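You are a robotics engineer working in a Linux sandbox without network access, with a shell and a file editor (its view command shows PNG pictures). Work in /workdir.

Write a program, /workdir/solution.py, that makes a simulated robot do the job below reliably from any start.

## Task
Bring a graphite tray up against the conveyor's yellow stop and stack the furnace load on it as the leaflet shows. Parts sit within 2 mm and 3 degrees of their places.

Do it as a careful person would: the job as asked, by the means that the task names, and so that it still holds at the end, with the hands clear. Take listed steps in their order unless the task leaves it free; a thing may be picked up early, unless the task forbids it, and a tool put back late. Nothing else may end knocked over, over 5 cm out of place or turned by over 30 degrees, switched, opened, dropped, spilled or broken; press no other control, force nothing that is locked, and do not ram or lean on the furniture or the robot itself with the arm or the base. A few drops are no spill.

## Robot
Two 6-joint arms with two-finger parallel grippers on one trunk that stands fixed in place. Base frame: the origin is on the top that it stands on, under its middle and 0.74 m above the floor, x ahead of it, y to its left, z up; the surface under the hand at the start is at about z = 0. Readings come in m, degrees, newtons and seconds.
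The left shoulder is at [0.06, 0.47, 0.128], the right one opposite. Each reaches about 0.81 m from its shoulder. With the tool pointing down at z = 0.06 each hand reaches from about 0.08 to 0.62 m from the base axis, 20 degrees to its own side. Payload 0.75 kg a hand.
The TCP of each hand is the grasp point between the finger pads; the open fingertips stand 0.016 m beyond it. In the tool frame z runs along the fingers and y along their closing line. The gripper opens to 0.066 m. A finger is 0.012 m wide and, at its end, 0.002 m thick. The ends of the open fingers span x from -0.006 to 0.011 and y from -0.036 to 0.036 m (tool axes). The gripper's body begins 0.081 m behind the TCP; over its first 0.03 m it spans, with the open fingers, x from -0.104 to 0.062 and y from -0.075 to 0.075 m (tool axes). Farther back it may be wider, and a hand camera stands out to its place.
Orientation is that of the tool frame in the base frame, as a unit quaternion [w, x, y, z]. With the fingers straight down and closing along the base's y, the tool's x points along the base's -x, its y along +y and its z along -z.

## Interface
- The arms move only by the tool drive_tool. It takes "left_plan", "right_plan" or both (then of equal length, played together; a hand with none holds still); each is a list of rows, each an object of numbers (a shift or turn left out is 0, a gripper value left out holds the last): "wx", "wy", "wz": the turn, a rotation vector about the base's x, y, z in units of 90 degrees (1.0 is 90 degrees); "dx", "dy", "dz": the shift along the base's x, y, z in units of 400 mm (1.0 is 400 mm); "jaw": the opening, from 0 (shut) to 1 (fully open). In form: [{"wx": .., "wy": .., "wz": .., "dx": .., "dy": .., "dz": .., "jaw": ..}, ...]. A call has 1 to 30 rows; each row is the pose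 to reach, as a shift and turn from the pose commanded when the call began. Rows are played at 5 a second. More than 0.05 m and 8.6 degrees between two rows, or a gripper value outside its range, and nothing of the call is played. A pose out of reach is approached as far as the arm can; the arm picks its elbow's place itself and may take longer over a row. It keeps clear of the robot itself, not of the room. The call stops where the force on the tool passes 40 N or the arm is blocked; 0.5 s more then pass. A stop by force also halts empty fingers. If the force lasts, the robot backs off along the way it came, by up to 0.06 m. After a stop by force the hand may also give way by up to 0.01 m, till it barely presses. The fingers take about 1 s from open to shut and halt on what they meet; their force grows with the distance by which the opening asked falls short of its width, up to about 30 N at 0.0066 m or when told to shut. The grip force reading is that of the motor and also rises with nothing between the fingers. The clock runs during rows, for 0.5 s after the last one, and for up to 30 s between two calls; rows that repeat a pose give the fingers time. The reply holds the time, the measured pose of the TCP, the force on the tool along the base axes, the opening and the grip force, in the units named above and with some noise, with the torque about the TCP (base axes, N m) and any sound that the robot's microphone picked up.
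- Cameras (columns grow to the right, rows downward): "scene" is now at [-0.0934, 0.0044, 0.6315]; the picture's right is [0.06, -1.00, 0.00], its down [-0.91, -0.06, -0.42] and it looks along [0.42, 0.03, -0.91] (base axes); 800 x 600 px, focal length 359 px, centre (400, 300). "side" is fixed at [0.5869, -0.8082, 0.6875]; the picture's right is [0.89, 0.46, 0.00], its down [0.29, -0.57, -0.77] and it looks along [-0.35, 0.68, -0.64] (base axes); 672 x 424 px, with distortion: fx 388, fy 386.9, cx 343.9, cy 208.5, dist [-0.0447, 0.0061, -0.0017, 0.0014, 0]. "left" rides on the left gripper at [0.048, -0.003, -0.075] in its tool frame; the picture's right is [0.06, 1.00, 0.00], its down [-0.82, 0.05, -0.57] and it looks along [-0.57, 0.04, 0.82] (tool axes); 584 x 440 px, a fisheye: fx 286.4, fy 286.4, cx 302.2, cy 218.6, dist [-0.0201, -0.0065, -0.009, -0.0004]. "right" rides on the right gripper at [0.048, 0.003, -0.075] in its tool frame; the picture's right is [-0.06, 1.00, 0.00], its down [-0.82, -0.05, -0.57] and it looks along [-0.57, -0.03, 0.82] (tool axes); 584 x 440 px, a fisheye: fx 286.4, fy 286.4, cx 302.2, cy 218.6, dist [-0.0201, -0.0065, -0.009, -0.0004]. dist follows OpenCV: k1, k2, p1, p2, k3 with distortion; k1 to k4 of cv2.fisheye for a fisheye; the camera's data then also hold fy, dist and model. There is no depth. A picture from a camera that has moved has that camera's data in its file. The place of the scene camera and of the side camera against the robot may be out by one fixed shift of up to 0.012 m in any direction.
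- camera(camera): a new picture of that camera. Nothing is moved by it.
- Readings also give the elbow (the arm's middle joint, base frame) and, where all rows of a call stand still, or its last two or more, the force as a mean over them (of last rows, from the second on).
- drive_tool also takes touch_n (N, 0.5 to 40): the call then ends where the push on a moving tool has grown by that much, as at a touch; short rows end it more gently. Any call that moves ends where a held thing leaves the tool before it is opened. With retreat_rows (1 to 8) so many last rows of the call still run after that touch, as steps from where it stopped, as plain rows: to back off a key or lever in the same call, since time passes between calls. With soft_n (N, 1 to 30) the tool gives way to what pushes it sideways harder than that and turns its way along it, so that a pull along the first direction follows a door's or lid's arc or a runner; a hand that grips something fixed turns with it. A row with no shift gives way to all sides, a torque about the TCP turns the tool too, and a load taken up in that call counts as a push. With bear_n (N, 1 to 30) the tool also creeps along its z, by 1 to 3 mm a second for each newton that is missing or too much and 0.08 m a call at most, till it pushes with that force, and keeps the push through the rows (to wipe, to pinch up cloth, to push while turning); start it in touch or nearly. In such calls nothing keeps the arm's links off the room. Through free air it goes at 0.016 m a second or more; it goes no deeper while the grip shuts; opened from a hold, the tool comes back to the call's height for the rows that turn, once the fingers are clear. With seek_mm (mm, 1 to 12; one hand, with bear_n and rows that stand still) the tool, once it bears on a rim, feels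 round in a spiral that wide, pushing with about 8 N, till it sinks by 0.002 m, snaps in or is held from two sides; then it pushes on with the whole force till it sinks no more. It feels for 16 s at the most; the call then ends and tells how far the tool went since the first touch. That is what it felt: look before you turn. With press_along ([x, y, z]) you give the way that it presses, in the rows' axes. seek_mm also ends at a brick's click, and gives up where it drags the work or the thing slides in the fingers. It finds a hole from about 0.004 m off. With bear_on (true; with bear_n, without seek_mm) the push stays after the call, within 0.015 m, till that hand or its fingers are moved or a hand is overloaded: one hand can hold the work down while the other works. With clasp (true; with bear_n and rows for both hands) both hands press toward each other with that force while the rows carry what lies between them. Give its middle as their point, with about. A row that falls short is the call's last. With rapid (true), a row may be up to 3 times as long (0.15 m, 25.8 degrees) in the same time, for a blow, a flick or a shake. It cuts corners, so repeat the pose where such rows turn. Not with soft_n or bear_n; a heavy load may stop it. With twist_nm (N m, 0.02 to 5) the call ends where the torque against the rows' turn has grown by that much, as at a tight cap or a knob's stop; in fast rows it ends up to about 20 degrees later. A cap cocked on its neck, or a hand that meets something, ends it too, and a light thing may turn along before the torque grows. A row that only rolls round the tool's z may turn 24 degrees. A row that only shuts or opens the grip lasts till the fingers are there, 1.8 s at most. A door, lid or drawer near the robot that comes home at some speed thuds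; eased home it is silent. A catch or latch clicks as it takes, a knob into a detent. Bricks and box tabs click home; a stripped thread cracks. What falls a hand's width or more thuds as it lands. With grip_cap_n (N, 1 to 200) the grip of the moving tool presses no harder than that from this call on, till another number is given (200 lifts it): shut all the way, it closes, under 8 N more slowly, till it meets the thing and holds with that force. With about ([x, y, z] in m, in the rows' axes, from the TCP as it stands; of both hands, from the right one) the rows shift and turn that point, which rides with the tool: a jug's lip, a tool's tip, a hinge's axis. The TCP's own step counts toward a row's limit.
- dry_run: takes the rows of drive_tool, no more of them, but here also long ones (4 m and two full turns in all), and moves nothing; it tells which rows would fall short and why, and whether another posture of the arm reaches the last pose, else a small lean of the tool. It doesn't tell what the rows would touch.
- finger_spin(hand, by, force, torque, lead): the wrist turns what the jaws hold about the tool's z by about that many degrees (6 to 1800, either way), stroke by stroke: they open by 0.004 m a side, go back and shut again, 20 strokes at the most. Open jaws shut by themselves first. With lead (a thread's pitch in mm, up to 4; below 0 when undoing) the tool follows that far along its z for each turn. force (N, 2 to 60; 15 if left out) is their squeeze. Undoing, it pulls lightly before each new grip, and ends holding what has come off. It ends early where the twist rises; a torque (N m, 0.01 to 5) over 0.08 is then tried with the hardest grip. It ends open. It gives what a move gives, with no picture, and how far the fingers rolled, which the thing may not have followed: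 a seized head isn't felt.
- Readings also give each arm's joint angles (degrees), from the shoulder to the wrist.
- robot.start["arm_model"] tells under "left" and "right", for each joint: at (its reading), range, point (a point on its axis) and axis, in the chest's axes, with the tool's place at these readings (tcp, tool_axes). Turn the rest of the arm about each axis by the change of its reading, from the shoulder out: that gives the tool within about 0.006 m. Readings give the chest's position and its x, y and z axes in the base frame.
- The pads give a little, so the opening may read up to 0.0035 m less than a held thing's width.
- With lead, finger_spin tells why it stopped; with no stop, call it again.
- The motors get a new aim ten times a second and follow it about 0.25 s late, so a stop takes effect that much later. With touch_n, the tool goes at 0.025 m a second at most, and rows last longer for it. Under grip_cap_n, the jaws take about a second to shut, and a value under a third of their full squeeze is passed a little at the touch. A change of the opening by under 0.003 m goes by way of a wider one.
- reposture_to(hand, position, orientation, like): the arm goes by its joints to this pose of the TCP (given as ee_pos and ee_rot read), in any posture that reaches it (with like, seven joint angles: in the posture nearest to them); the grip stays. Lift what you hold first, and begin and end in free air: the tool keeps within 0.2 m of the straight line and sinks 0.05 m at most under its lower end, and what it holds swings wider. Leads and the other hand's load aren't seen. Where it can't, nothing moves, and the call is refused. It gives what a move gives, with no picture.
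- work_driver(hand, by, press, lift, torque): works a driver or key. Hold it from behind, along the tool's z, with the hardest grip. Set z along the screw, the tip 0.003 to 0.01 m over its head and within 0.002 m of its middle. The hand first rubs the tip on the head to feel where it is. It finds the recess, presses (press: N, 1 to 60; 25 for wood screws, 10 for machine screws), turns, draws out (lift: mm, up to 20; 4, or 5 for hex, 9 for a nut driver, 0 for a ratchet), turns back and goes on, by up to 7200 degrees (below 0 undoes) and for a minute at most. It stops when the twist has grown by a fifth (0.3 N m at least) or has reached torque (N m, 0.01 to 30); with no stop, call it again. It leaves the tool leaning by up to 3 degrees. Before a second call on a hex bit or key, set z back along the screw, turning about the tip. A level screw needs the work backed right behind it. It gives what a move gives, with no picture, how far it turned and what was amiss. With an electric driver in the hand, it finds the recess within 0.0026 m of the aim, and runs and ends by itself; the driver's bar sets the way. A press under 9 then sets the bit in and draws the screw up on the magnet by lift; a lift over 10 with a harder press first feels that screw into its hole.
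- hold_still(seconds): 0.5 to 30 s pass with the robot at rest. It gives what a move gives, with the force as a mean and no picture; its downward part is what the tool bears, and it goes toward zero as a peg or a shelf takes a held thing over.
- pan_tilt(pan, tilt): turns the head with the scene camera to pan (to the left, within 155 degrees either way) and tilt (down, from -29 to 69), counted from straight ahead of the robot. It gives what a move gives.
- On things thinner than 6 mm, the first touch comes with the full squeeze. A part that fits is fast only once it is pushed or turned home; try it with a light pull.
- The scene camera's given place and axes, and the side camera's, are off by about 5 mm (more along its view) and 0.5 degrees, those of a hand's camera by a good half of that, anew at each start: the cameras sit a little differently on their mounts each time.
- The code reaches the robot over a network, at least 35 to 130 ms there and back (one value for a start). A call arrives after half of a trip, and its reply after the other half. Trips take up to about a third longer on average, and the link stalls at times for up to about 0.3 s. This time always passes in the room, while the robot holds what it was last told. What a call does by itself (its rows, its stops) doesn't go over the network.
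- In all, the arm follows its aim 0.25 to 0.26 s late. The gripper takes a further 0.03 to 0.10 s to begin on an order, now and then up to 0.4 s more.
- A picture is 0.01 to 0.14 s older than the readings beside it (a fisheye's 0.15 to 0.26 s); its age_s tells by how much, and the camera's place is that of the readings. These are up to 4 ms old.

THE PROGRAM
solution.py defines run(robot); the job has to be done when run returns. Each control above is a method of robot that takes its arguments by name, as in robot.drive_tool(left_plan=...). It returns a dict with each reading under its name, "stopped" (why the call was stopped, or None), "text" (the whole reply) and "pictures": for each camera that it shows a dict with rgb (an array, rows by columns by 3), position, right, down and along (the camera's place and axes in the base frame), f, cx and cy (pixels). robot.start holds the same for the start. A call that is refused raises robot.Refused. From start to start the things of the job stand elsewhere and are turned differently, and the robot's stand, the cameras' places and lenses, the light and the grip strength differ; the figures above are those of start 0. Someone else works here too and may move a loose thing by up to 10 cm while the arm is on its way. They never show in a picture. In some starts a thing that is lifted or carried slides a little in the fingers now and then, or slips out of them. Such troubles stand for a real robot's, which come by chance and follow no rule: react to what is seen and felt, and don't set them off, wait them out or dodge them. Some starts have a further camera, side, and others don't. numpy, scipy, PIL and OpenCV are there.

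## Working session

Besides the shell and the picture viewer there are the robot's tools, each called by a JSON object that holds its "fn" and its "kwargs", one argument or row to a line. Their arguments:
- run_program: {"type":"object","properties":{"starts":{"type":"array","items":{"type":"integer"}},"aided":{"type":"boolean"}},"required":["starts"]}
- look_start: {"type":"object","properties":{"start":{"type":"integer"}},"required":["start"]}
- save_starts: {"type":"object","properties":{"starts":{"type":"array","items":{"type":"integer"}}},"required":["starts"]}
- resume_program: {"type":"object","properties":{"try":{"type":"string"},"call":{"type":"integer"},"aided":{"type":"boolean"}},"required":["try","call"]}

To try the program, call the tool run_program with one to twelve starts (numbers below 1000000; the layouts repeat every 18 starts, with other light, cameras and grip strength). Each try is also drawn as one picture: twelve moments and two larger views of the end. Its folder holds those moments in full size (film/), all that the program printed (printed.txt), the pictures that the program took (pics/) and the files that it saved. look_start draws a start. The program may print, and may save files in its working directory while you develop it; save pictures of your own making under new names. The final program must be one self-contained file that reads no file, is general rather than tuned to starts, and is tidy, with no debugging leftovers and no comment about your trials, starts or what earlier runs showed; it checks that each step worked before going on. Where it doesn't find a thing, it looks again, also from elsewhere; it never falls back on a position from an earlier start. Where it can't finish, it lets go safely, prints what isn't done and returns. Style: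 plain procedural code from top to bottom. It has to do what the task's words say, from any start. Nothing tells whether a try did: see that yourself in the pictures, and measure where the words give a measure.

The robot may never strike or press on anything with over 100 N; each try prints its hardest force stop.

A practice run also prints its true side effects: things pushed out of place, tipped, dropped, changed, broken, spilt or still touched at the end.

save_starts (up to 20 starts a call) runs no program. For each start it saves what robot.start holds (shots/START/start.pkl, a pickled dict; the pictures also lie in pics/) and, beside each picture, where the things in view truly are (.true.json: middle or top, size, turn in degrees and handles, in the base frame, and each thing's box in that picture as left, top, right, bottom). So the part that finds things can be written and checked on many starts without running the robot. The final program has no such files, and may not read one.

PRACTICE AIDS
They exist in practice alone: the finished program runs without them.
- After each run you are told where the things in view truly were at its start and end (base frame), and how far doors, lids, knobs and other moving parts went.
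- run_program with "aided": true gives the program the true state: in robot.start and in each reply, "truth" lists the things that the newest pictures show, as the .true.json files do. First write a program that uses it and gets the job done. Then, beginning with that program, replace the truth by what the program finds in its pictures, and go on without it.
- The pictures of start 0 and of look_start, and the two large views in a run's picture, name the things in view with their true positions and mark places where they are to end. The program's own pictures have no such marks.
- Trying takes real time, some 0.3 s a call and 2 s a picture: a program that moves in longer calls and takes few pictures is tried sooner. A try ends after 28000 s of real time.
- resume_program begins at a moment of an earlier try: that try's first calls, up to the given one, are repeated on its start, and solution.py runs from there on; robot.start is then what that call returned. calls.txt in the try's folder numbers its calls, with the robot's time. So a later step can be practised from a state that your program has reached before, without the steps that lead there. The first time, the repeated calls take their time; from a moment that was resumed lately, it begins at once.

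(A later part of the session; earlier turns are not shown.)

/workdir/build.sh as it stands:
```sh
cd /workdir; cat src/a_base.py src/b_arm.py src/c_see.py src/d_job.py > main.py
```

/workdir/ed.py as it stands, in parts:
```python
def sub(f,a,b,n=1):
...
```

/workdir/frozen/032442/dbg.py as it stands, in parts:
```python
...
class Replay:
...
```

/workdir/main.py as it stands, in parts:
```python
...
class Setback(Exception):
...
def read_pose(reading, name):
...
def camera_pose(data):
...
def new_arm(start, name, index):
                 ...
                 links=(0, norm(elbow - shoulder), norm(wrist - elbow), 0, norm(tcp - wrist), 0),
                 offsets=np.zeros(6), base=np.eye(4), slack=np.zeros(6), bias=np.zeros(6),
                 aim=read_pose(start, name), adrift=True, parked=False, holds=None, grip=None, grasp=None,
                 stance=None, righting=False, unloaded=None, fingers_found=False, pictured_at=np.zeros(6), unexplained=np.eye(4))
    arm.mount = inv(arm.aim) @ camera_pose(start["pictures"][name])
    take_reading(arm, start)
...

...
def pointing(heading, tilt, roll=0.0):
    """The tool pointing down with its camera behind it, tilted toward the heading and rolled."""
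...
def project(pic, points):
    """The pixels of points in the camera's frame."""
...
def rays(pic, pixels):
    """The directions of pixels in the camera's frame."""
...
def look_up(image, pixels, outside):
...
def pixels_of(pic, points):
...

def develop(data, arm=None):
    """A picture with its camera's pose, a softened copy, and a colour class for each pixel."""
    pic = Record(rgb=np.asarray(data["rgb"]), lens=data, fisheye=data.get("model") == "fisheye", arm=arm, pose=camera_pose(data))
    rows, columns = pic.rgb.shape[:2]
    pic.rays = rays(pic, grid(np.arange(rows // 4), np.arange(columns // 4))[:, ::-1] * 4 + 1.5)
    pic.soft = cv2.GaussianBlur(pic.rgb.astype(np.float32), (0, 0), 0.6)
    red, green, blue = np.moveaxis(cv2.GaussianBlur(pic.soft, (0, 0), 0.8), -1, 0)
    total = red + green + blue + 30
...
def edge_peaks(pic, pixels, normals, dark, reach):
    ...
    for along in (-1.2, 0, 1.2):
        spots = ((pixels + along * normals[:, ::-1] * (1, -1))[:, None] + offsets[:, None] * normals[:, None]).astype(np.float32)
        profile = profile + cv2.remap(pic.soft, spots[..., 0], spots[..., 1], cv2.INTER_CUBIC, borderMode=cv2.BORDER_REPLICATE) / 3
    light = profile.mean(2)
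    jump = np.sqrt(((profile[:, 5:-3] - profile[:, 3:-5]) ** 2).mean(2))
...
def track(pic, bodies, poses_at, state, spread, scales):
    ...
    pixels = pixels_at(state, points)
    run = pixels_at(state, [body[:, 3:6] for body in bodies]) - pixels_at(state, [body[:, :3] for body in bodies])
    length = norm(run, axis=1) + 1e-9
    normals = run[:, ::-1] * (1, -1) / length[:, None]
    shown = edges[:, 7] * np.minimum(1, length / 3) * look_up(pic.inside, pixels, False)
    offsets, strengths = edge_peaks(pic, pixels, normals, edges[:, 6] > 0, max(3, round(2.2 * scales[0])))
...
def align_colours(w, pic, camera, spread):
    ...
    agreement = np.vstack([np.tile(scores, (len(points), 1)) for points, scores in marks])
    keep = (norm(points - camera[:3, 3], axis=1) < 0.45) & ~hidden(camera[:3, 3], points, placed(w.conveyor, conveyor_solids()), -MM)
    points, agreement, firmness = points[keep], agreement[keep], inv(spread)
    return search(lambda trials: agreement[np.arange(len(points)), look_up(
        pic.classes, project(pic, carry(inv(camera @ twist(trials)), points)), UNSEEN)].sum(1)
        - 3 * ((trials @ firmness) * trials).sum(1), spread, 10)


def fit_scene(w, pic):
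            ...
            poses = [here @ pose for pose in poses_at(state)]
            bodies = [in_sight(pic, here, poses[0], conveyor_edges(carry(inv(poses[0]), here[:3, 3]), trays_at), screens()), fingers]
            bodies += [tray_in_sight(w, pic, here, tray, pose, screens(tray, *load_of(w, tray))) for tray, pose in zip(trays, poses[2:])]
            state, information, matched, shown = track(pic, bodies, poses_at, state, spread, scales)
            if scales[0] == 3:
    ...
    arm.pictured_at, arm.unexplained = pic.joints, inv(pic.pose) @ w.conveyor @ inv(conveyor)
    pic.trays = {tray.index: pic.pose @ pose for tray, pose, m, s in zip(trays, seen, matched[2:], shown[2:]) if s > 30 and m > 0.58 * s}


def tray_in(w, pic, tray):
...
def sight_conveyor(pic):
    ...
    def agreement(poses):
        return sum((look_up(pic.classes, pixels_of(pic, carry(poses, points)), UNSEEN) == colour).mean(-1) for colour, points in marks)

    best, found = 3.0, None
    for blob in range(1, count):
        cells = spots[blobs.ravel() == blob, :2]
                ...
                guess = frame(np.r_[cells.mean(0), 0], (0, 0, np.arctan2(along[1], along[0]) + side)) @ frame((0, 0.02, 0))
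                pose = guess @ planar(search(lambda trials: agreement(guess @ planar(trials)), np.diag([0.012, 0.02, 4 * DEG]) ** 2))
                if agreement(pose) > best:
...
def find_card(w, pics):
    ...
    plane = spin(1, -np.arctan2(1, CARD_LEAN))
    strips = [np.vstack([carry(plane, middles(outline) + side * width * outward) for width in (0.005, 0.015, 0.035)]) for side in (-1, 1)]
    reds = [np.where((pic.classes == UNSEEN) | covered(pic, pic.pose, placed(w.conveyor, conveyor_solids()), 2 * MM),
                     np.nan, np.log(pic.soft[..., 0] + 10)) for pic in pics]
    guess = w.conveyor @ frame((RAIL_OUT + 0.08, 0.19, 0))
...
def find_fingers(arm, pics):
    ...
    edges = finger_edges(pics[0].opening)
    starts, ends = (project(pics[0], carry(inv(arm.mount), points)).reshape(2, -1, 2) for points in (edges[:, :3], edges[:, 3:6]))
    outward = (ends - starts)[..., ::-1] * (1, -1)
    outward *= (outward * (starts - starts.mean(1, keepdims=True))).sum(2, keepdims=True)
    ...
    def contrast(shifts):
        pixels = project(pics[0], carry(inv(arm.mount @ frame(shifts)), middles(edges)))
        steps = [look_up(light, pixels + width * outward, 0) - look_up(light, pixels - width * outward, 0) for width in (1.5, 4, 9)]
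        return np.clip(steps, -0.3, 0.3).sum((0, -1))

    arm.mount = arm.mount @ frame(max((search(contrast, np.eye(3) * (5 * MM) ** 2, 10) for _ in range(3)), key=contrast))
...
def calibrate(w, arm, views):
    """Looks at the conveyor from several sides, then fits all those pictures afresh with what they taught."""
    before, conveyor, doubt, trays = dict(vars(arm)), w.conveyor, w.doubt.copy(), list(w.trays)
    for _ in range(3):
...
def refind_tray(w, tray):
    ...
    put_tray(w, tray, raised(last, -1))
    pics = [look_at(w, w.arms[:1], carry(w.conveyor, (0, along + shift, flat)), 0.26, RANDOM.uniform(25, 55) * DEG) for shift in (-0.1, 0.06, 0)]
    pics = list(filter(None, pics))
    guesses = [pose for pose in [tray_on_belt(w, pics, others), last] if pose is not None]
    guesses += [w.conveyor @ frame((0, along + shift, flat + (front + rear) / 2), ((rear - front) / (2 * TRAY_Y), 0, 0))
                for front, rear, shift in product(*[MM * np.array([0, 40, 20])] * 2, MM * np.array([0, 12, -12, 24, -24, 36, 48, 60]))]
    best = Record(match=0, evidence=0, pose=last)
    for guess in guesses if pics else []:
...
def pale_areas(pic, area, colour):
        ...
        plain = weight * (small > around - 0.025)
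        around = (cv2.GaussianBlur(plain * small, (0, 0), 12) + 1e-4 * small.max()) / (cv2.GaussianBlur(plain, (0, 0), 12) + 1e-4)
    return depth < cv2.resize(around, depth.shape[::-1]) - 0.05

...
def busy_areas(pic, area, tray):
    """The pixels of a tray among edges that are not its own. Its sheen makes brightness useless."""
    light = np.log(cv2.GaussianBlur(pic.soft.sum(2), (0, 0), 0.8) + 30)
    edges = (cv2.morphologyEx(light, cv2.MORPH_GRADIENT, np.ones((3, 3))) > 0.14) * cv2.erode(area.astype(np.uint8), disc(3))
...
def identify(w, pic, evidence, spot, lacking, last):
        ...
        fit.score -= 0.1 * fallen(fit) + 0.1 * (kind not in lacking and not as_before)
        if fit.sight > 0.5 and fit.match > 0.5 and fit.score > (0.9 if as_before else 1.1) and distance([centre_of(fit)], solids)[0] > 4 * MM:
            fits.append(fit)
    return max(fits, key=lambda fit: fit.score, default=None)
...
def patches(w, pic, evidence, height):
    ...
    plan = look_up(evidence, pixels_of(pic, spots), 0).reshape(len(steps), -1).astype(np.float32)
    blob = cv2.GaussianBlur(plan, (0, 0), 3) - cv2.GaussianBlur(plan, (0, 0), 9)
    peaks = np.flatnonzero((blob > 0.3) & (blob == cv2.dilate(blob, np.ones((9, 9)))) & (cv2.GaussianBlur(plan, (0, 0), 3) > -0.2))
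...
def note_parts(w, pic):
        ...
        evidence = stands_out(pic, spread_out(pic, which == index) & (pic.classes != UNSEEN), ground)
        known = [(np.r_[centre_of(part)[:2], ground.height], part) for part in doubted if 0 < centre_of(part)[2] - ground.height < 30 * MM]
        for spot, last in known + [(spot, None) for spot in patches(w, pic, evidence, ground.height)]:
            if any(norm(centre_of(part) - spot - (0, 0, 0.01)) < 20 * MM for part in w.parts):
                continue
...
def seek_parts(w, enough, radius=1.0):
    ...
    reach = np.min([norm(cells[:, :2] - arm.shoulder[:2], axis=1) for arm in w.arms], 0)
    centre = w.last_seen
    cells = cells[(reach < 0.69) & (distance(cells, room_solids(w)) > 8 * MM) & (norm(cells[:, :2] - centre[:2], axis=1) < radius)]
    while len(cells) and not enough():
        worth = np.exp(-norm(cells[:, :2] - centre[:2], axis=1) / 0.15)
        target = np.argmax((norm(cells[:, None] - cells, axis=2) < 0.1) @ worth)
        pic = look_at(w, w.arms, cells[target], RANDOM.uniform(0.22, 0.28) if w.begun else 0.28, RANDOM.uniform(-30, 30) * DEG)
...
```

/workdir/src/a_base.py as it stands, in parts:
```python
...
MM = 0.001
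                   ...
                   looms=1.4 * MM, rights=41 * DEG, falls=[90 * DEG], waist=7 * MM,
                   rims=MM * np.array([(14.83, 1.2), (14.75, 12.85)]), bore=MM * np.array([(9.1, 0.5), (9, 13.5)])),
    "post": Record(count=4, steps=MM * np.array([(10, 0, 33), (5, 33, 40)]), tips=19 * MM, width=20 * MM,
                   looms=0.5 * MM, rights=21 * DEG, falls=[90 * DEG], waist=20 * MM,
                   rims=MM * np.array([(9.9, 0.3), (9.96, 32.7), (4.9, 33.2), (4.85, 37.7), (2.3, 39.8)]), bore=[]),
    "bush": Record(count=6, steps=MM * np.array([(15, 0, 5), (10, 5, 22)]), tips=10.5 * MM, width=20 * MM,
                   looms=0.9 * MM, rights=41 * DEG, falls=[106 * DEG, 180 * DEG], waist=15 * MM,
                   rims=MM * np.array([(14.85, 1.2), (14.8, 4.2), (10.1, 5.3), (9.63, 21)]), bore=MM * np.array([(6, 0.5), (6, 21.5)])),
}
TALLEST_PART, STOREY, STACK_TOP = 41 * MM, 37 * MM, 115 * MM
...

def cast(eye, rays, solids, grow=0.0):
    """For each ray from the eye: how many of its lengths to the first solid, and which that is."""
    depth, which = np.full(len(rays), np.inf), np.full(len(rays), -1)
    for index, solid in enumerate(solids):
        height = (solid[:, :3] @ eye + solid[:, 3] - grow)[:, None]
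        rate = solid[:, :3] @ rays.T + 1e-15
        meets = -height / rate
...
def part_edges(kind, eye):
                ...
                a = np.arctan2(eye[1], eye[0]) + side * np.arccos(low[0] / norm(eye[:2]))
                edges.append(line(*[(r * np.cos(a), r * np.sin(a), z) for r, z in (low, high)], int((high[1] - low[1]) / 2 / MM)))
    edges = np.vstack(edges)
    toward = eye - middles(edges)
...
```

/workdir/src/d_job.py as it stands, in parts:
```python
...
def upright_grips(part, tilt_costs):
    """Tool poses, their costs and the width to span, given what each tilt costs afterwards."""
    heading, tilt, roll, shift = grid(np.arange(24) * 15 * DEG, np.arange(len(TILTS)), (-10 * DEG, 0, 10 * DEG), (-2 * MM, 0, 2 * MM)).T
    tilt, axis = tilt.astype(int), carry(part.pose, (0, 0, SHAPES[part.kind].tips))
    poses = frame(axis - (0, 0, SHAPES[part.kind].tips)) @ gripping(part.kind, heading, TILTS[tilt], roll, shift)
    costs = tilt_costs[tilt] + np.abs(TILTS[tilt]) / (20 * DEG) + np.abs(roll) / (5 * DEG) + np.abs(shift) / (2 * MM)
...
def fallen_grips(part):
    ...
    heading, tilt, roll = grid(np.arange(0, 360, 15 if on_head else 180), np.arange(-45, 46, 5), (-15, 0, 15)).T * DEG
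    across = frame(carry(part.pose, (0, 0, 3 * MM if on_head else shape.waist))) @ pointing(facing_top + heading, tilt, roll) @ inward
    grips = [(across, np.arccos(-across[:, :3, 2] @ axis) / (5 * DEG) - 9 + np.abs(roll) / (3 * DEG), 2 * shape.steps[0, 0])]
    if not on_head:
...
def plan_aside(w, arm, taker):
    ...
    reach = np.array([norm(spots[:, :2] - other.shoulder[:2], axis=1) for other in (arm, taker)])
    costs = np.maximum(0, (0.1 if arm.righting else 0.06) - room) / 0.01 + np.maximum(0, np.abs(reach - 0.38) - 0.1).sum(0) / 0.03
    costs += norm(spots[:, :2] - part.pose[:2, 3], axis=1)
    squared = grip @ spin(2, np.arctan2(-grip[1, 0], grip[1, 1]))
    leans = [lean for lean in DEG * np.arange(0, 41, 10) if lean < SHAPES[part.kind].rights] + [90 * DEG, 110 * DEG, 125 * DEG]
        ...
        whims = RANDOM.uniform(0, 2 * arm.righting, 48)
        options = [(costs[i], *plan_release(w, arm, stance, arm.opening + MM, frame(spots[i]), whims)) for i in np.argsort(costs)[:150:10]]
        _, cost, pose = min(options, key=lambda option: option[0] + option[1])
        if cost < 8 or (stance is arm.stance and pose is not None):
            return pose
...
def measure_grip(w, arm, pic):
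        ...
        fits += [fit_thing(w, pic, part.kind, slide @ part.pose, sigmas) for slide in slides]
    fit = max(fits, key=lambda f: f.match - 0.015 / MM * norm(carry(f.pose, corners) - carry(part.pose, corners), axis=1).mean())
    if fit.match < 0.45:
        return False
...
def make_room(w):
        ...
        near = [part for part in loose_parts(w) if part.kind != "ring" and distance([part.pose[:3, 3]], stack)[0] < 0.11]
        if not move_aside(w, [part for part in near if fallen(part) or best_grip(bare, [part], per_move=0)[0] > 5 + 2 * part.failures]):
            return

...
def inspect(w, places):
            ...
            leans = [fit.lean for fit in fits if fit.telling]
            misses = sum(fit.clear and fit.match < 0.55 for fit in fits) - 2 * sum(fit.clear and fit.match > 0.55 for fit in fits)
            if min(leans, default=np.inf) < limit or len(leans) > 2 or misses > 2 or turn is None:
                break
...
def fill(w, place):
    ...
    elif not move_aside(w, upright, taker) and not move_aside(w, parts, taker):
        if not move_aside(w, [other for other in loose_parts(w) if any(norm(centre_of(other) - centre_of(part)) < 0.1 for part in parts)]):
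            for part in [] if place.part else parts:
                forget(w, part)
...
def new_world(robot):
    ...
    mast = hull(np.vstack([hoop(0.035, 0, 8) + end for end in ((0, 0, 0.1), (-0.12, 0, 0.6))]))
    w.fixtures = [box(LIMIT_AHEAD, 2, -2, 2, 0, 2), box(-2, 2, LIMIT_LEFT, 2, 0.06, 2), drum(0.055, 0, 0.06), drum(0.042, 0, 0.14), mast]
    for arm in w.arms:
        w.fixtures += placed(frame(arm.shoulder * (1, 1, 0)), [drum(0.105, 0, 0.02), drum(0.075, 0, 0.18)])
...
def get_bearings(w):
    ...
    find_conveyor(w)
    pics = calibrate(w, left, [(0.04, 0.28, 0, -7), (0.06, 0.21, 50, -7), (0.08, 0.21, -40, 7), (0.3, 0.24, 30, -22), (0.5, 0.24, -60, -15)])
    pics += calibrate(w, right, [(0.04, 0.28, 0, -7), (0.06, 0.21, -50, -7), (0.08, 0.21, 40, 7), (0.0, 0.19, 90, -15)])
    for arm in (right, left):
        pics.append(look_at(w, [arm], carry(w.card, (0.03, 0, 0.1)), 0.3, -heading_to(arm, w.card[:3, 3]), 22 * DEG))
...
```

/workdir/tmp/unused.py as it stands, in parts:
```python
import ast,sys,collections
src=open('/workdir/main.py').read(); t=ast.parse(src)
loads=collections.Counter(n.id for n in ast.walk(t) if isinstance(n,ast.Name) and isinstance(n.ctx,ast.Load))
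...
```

```bash
cd /workdir; cp main.py tmp/main_pre.py; cat > tmp/e11.py <<'E'
import sys; sys.path.insert(0,'/workdir')
from ed import sub
A,B,C,D='a_base.py','b_arm.py','c_see.py','d_job.py'
sub(A,'''rims=MM * np.array([(14.83, 1.2), (14.75, 12.85)]), bore=''','''rims=MM * np.array([(14.83, 1.2), (14.75, 12.85)]),
                   bore=''')
sub(A,'''(4.85, 37.7), (2.3, 39.8)]), bore=[])''','''(4.85, 37.7), (2.3, 39.8)]),
                   bore=[])''')
sub(A,'''(9.63, 21)]), bore=''','''(9.63, 21)]),
                   bore=''')
sub(A,'''                edges.append(line(*[(r * np.cos(a), r * np.sin(a), z) for r, z in (low, high)], int((high[1] - low[1]) / 2 / MM)))
''','''                ends = [(r * np.cos(a), r * np.sin(a), z) for r, z in (low, high)]
                edges.append(line(*ends, int((high[1] - low[1]) / 2 / MM)))
''')
sub(A,'''def cast(eye, rays, solids, grow=0.0):''','''def cast(eye, directions, solids, grow=0.0):''')
sub(A,'''np.full(len(rays), np.inf), np.full(len(rays), -1)''','''np.full(len(directions), np.inf), np.full(len(directions), -1)''')
sub(A,'''solid[:, :3] @ rays.T''','''solid[:, :3] @ directions.T''')
sub(B,'''                 offsets=np.zeros(6), base=np.eye(4), slack=np.zeros(6), bias=np.zeros(6),
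                 aim=read_pose(start, name), adrift=True, parked=False, holds=None, grip=None, grasp=None,
                 stance=None, righting=False, unloaded=None, fingers_found=False, pictured_at=np.zeros(6), unexplained=np.eye(4))
''','''                 offsets=np.zeros(6), base=np.eye(4), fingers_found=False, pictured_at=np.zeros(6), unexplained=np.eye(4),
                 aim=read_pose(start, name), slack=np.zeros(6), bias=np.zeros(6), adrift=True, parked=False,
                 holds=None, grip=None, grasp=None, stance=None, righting=False, unloaded=None)
''')
sub(C,'''    pic = Record(rgb=np.asarray(data["rgb"]), lens=data, fisheye=data.get("model") == "fisheye", arm=arm, pose=camera_pose(data))
''','''    pic = Record(rgb=np.asarray(data["rgb"]), lens=data, fisheye=data.get("model") == "fisheye",
                 arm=arm, pose=camera_pose(data))
''')
sub(C,'''        spots = ((pixels + along * normals[:, ::-1] * (1, -1))[:, None] + offsets[:, None] * normals[:, None]).astype(np.float32)
        profile = profile + cv2.remap(pic.soft, spots[..., 0], spots[..., 1], cv2.INTER_CUBIC, borderMode=cv2.BORDER_REPLICATE) / 3
''','''        spots = (pixels + along * normals[:, ::-1] * (1, -1))[:, None] + offsets[:, None] * normals[:, None]
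        columns, rows = spots[..., 0].astype(np.float32), spots[..., 1].astype(np.float32)
        profile = profile + cv2.remap(pic.soft, columns, rows, cv2.INTER_CUBIC, borderMode=cv2.BORDER_REPLICATE) / 3
''')
sub(C,'''    run = pixels_at(state, [body[:, 3:6] for body in bodies]) - pixels_at(state, [body[:, :3] for body in bodies])
    length = norm(run, axis=1) + 1e-9
    normals = run[:, ::-1] * (1, -1) / length[:, None]
''','''    pieces = pixels_at(state, [body[:, 3:6] for body in bodies]) - pixels_at(state, [body[:, :3] for body in bodies])
    length = norm(pieces, axis=1) + 1e-9
    normals = pieces[:, ::-1] * (1, -1) / length[:, None]
''')
sub(C,'''    keep = (norm(points - camera[:3, 3], axis=1) < 0.45) & ~hidden(camera[:3, 3], points, placed(w.conveyor, conveyor_solids()), -MM)
    points, agreement, firmness = points[keep], agreement[keep], inv(spread)
    return search(lambda trials: agreement[np.arange(len(points)), look_up(
        pic.classes, project(pic, carry(inv(camera @ twist(trials)), points)), UNSEEN)].sum(1)
        - 3 * ((trials @ firmness) * trials).sum(1), spread, 10)
''','''    eye = camera[:3, 3]
    keep = (norm(points - eye, axis=1) < 0.45) & ~hidden(eye, points, placed(w.conveyor, conveyor_solids()), -MM)
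    points, agreement, firmness = points[keep], agreement[keep], inv(spread)

    def score(trials):
        classes = look_up(pic.classes, project(pic, carry(inv(camera @ twist(trials)), points)), UNSEEN)
        return agreement[np.arange(len(points)), classes].sum(1) - 3 * ((trials @ firmness) * trials).sum(1)

    return search(score, spread, 10)
''')
sub(C,'''            bodies = [in_sight(pic, here, poses[0], conveyor_edges(carry(inv(poses[0]), here[:3, 3]), trays_at), screens()), fingers]
            bodies += [tray_in_sight(w, pic, here, tray, pose, screens(tray, *load_of(w, tray))) for tray, pose in zip(trays, poses[2:])]
''','''            edges = conveyor_edges(carry(inv(poses[0]), here[:3, 3]), trays_at)
            bodies = [in_sight(pic, here, poses[0], edges, screens()), fingers]
            bodies += [tray_in_sight(w, pic, here, tray, pose, screens(tray, *load_of(w, tray)))
                       for tray, pose in zip(trays, poses[2:])]
''')
sub(C,'''    pic.trays = {tray.index: pic.pose @ pose for tray, pose, m, s in zip(trays, seen, matched[2:], shown[2:]) if s > 30 and m > 0.58 * s}
''','''    pic.trays = {tray.index: pic.pose @ pose for tray, pose, m, s in zip(trays, seen, matched[2:], shown[2:])
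                 if s > 30 and m > 0.58 * s}
''')
sub(C,'''        return sum((look_up(pic.classes, pixels_of(pic, carry(poses, points)), UNSEEN) == colour).mean(-1) for colour, points in marks)
''','''        return sum((look_up(pic.classes, pixels_of(pic, carry(poses, points)), UNSEEN) == colour).mean(-1)
                   for colour, points in marks)
''')
sub(C,'''    best, found = 3.0, None
''','''    best, found, spread = 3.0, None, np.diag([0.012, 0.02, 4 * DEG]) ** 2
''')
sub(C,'''agreement(guess @ planar(trials)), np.diag([0.012, 0.02, 4 * DEG]) ** 2))''','''agreement(guess @ planar(trials)), spread))''')
sub(C,'''    strips = [np.vstack([carry(plane, middles(outline) + side * width * outward) for width in (0.005, 0.015, 0.035)]) for side in (-1, 1)]
''','''    strips = [np.vstack([carry(plane, middles(outline) + side * width * outward) for width in (0.005, 0.015, 0.035)])
              for side in (-1, 1)]
''')
sub(C,'''    starts, ends = (project(pics[0], carry(inv(arm.mount), points)).reshape(2, -1, 2) for points in (edges[:, :3], edges[:, 3:6]))
''','''    starts, ends = (project(pics[0], carry(inv(arm.mount), edges[:, i:i + 3])).reshape(2, -1, 2) for i in (0, 3))
''')
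sub(C,'''        steps = [look_up(light, pixels + width * outward, 0) - look_up(light, pixels - width * outward, 0) for width in (1.5, 4, 9)]
''','''        steps = [look_up(light, pixels + width * outward, 0) - look_up(light, pixels - width * outward, 0)
                 for width in (1.5, 4, 9)]
''')
sub(C,'''    pics = [look_at(w, w.arms[:1], carry(w.conveyor, (0, along + shift, flat)), 0.26, RANDOM.uniform(25, 55) * DEG) for shift in (-0.1, 0.06, 0)]
''','''    pics = [look_at(w, w.arms[:1], carry(w.conveyor, (0, along + shift, flat)), 0.26, RANDOM.uniform(25, 55) * DEG)
            for shift in (-0.1, 0.06, 0)]
''')
sub(C,'''    guesses += [w.conveyor @ frame((0, along + shift, flat + (front + rear) / 2), ((rear - front) / (2 * TRAY_Y), 0, 0))
                for front, rear, shift in product(*[MM * np.array([0, 40, 20])] * 2, MM * np.array([0, 12, -12, 24, -24, 36, 48, 60]))]
''','''    guesses += [w.conveyor @ frame((0, along + shift, flat + (front + rear) / 2), ((rear - front) / (2 * TRAY_Y), 0, 0))
                for front, rear, shift in MM * grid((0, 40, 20), (0, 40, 20), (0, 12, -12, 24, -24, 36, 48, 60))]
''')
sub(C,'''        around = (cv2.GaussianBlur(plain * small, (0, 0), 12) + 1e-4 * small.max()) / (cv2.GaussianBlur(plain, (0, 0), 12) + 1e-4)
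''','''        around = (blur(plain * small, 12) + 1e-4 * small.max()) / (blur(plain, 12) + 1e-4)
''')
sub(C,'''def develop(data, arm=None):''','''def blur(image, sigma):
    return cv2.GaussianBlur(image, (0, 0), sigma)


def develop(data, arm=None):''')
sub(C,'cv2.GaussianBlur(pic.rgb.astype(np.float32), (0, 0), 0.6)','blur(pic.rgb.astype(np.float32), 0.6)')
sub(C,'cv2.GaussianBlur(pic.soft, (0, 0), 0.8)','blur(pic.soft, 0.8)',2)
sub(C,'cv2.GaussianBlur(pic.soft.sum(2), (0, 0), 0.8)','blur(pic.soft.sum(2), 0.8)')
sub(C,'cv2.GaussianBlur(plan, (0, 0), 3)','blur(plan, 3)',2)
sub(C,'cv2.GaussianBlur(plan, (0, 0), 9)','blur(plan, 9)')
sub(C,'''        if fit.sight > 0.5 and fit.match > 0.5 and fit.score > (0.9 if as_before else 1.1) and distance([centre_of(fit)], solids)[0] > 4 * MM:
''','''        in_free_space = distance([centre_of(fit)], solids)[0] > 4 * MM
        if in_free_space and fit.sight > 0.5 and fit.match > 0.5 and fit.score > (0.9 if as_before else 1.1):
''')
sub(C,'''        known = [(np.r_[centre_of(part)[:2], ground.height], part) for part in doubted if 0 < centre_of(part)[2] - ground.height < 30 * MM]
''','''        known = [(np.r_[centre_of(part)[:2], ground.height], part) for part in doubted
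                 if 0 < centre_of(part)[2] - ground.height < 30 * MM]
''')
sub(C,'''    centre = w.last_seen
    cells = cells[(reach < 0.69) & (distance(cells, room_solids(w)) > 8 * MM) & (norm(cells[:, :2] - centre[:2], axis=1) < radius)]
    while len(cells) and not enough():
        worth = np.exp(-norm(cells[:, :2] - centre[:2], axis=1) / 0.15)
''','''    centre = w.last_seen[:2]
    cells = cells[(reach < 0.69) & (distance(cells, room_solids(w)) > 8 * MM) & (norm(cells[:, :2] - centre, axis=1) < radius)]
    while len(cells) and not enough():
        worth = np.exp(-norm(cells[:, :2] - centre, axis=1) / 0.15)
''')
sub(D,'''    heading, tilt, roll, shift = grid(np.arange(24) * 15 * DEG, np.arange(len(TILTS)), (-10 * DEG, 0, 10 * DEG), (-2 * MM, 0, 2 * MM)).T
''','''    heading, tilt, roll, shift = grid(np.arange(24) * 15 * DEG, np.arange(len(TILTS)),
                                      (-10 * DEG, 0, 10 * DEG), (-2 * MM, 0, 2 * MM)).T
''')
sub(D,'''    across = frame(carry(part.pose, (0, 0, 3 * MM if on_head else shape.waist))) @ pointing(facing_top + heading, tilt, roll) @ inward
''','''    waist = carry(part.pose, (0, 0, 3 * MM if on_head else shape.waist))
    across = frame(waist) @ pointing(facing_top + heading, tilt, roll) @ inward
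''')
sub(D,'''    costs = np.maximum(0, (0.1 if arm.righting else 0.06) - room) / 0.01 + np.maximum(0, np.abs(reach - 0.38) - 0.1).sum(0) / 0.03
    costs += norm(spots[:, :2] - part.pose[:2, 3], axis=1)
''','''    costs = np.maximum(0, (0.1 if arm.righting else 0.06) - room) / 0.01
    costs = costs + np.maximum(0, np.abs(reach - 0.38) - 0.1).sum(0) / 0.03 + norm(spots[:, :2] - part.pose[:2, 3], axis=1)
''')
sub(D,'''        options = [(costs[i], *plan_release(w, arm, stance, arm.opening + MM, frame(spots[i]), whims)) for i in np.argsort(costs)[:150:10]]
''','''        options = [(costs[i], *plan_release(w, arm, stance, arm.opening + MM, frame(spots[i]), whims))
                   for i in np.argsort(costs)[:150:10]]
''')
sub(D,'''    fit = max(fits, key=lambda f: f.match - 0.015 / MM * norm(carry(f.pose, corners) - carry(part.pose, corners), axis=1).mean())
''','''    expected = carry(part.pose, corners)
    fit = max(fits, key=lambda f: f.match - 0.015 / MM * norm(carry(f.pose, corners) - expected, axis=1).mean())
''')
sub(D,'''        if not move_aside(w, [part for part in near if fallen(part) or best_grip(bare, [part], per_move=0)[0] > 5 + 2 * part.failures]):
''','''        cramped = [part for part in near if fallen(part) or best_grip(bare, [part], per_move=0)[0] > 5 + 2 * part.failures]
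        if not move_aside(w, cramped):
''')
sub(D,'''            misses = sum(fit.clear and fit.match < 0.55 for fit in fits) - 2 * sum(fit.clear and fit.match > 0.55 for fit in fits)
''','''            misses = sum(1 if fit.match < 0.55 else -2 for fit in fits if fit.clear)
''')
sub(D,'''        if not move_aside(w, [other for other in loose_parts(w) if any(norm(centre_of(other) - centre_of(part)) < 0.1 for part in parts)]):
''','''        near = [other for other in loose_parts(w) if any(norm(centre_of(other) - centre_of(part)) < 0.1 for part in parts)]
        if not move_aside(w, near):
''')
sub(D,'''    w.fixtures = [box(LIMIT_AHEAD, 2, -2, 2, 0, 2), box(-2, 2, LIMIT_LEFT, 2, 0.06, 2), drum(0.055, 0, 0.06), drum(0.042, 0, 0.14), mast]
''','''    walls = [box(LIMIT_AHEAD, 2, -2, 2, 0, 2), box(-2, 2, LIMIT_LEFT, 2, 0.06, 2)]
    w.fixtures = walls + [drum(0.055, 0, 0.06), drum(0.042, 0, 0.14), mast]
''')
sub(D,'''    pics = calibrate(w, left, [(0.04, 0.28, 0, -7), (0.06, 0.21, 50, -7), (0.08, 0.21, -40, 7), (0.3, 0.24, 30, -22), (0.5, 0.24, -60, -15)])
''','''    pics = calibrate(w, left, [(0.04, 0.28, 0, -7), (0.06, 0.21, 50, -7), (0.08, 0.21, -40, 7),
                               (0.3, 0.24, 30, -22), (0.5, 0.24, -60, -15)])
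''')
sub(C,'''    """Looks at the conveyor from several sides, then fits all those pictures afresh with what they taught."""''',
'''    """Looks at the conveyor from several sides, then fits all those pictures afresh with what they taught.
    A view is a place along the belt, a distance, and the hand's turn and tilt in degrees."""''')
E
python3 tmp/e11.py; sh build.sh; python3 tmp/unused.py; awk 'length>128{print FILENAME":"FNR": "$0}' src/*.py
cat > tmp/same.py <<'E'
# replays a run with two versions and compares the commands that they give
import os; os.environ['OMP_NUM_THREADS']='1'
import sys,importlib.util,json,re,numpy as np; sys.path.insert(0,'/workdir'); import dbg
def load(p):
    s=importlib.util.spec_from_file_location('m',p); m=importlib.util.module_from_spec(s); s.loader.exec_module(m); return m
class R(dbg.Replay):
    def __getattr__(s,name):
        f=dbg.Replay.__getattr__(s,name)
        def g(**kw): s.log.append((name,np.array([float(x) for x in re.findall(r'-?\d+\.\d+(?:e-?\d+)?',json.dumps(kw))]))); return f(**kw)
        return g
out=[]
for p in sys.argv[2:]:
    r=R(sys.argv[1]); r.log=[]
    try: load(p).run(r)
    except dbg.End as e: print(p,e)
    out.append(r.log); print(p,len(r.log))
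print('max diff',max((np.abs(a[1]-b[1]).max(initial=0) if a[1].shape==b[1].shape else 9) for a,b in zip(*out)))
E
timeout 550 python3 tmp/same.py runs/018_start51 tmp/main_pre.py main.py
```

```text
unused def run
attrs never read {None}
tmp/main_pre.py diverged at 130: camera vs drive_tool
tmp/main_pre.py 131
main.py diverged at 130: camera vs drive_tool
main.py 131
max diff 0.0
```

```bash
cd /workdir; sed 's/s.loader.exec_module(m); return m/s.loader.exec_module(m); m.PAD_Z=m.TIP_Z; return m/' tmp/same.py > tmp/same2.py; timeout 570 python3 tmp/same2.py runs/018_start50 tmp/main_pre.py main.py; cp main.py solution.py
```

```text
Setback: the ring is no longer where it was.
Setback: the ring is no longer where it was.
Setback: the right arm was stopped (stopped in row 12 (right hand): the held thing left the tool; the commanded pose is now the measured one).
tmp/main_pre.py diverged at 499: drive_tool vs camera
tmp/main_pre.py 500
Setback: the ring is no longer where it was.
Setback: the ring is no longer where it was.
Setback: the right arm was stopped (stopped in row 12 (right hand): the held thing left the tool; the commanded pose is now the measured one).
main.py diverged at 499: drive_tool vs camera
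main.py 500
max diff 0.0
```

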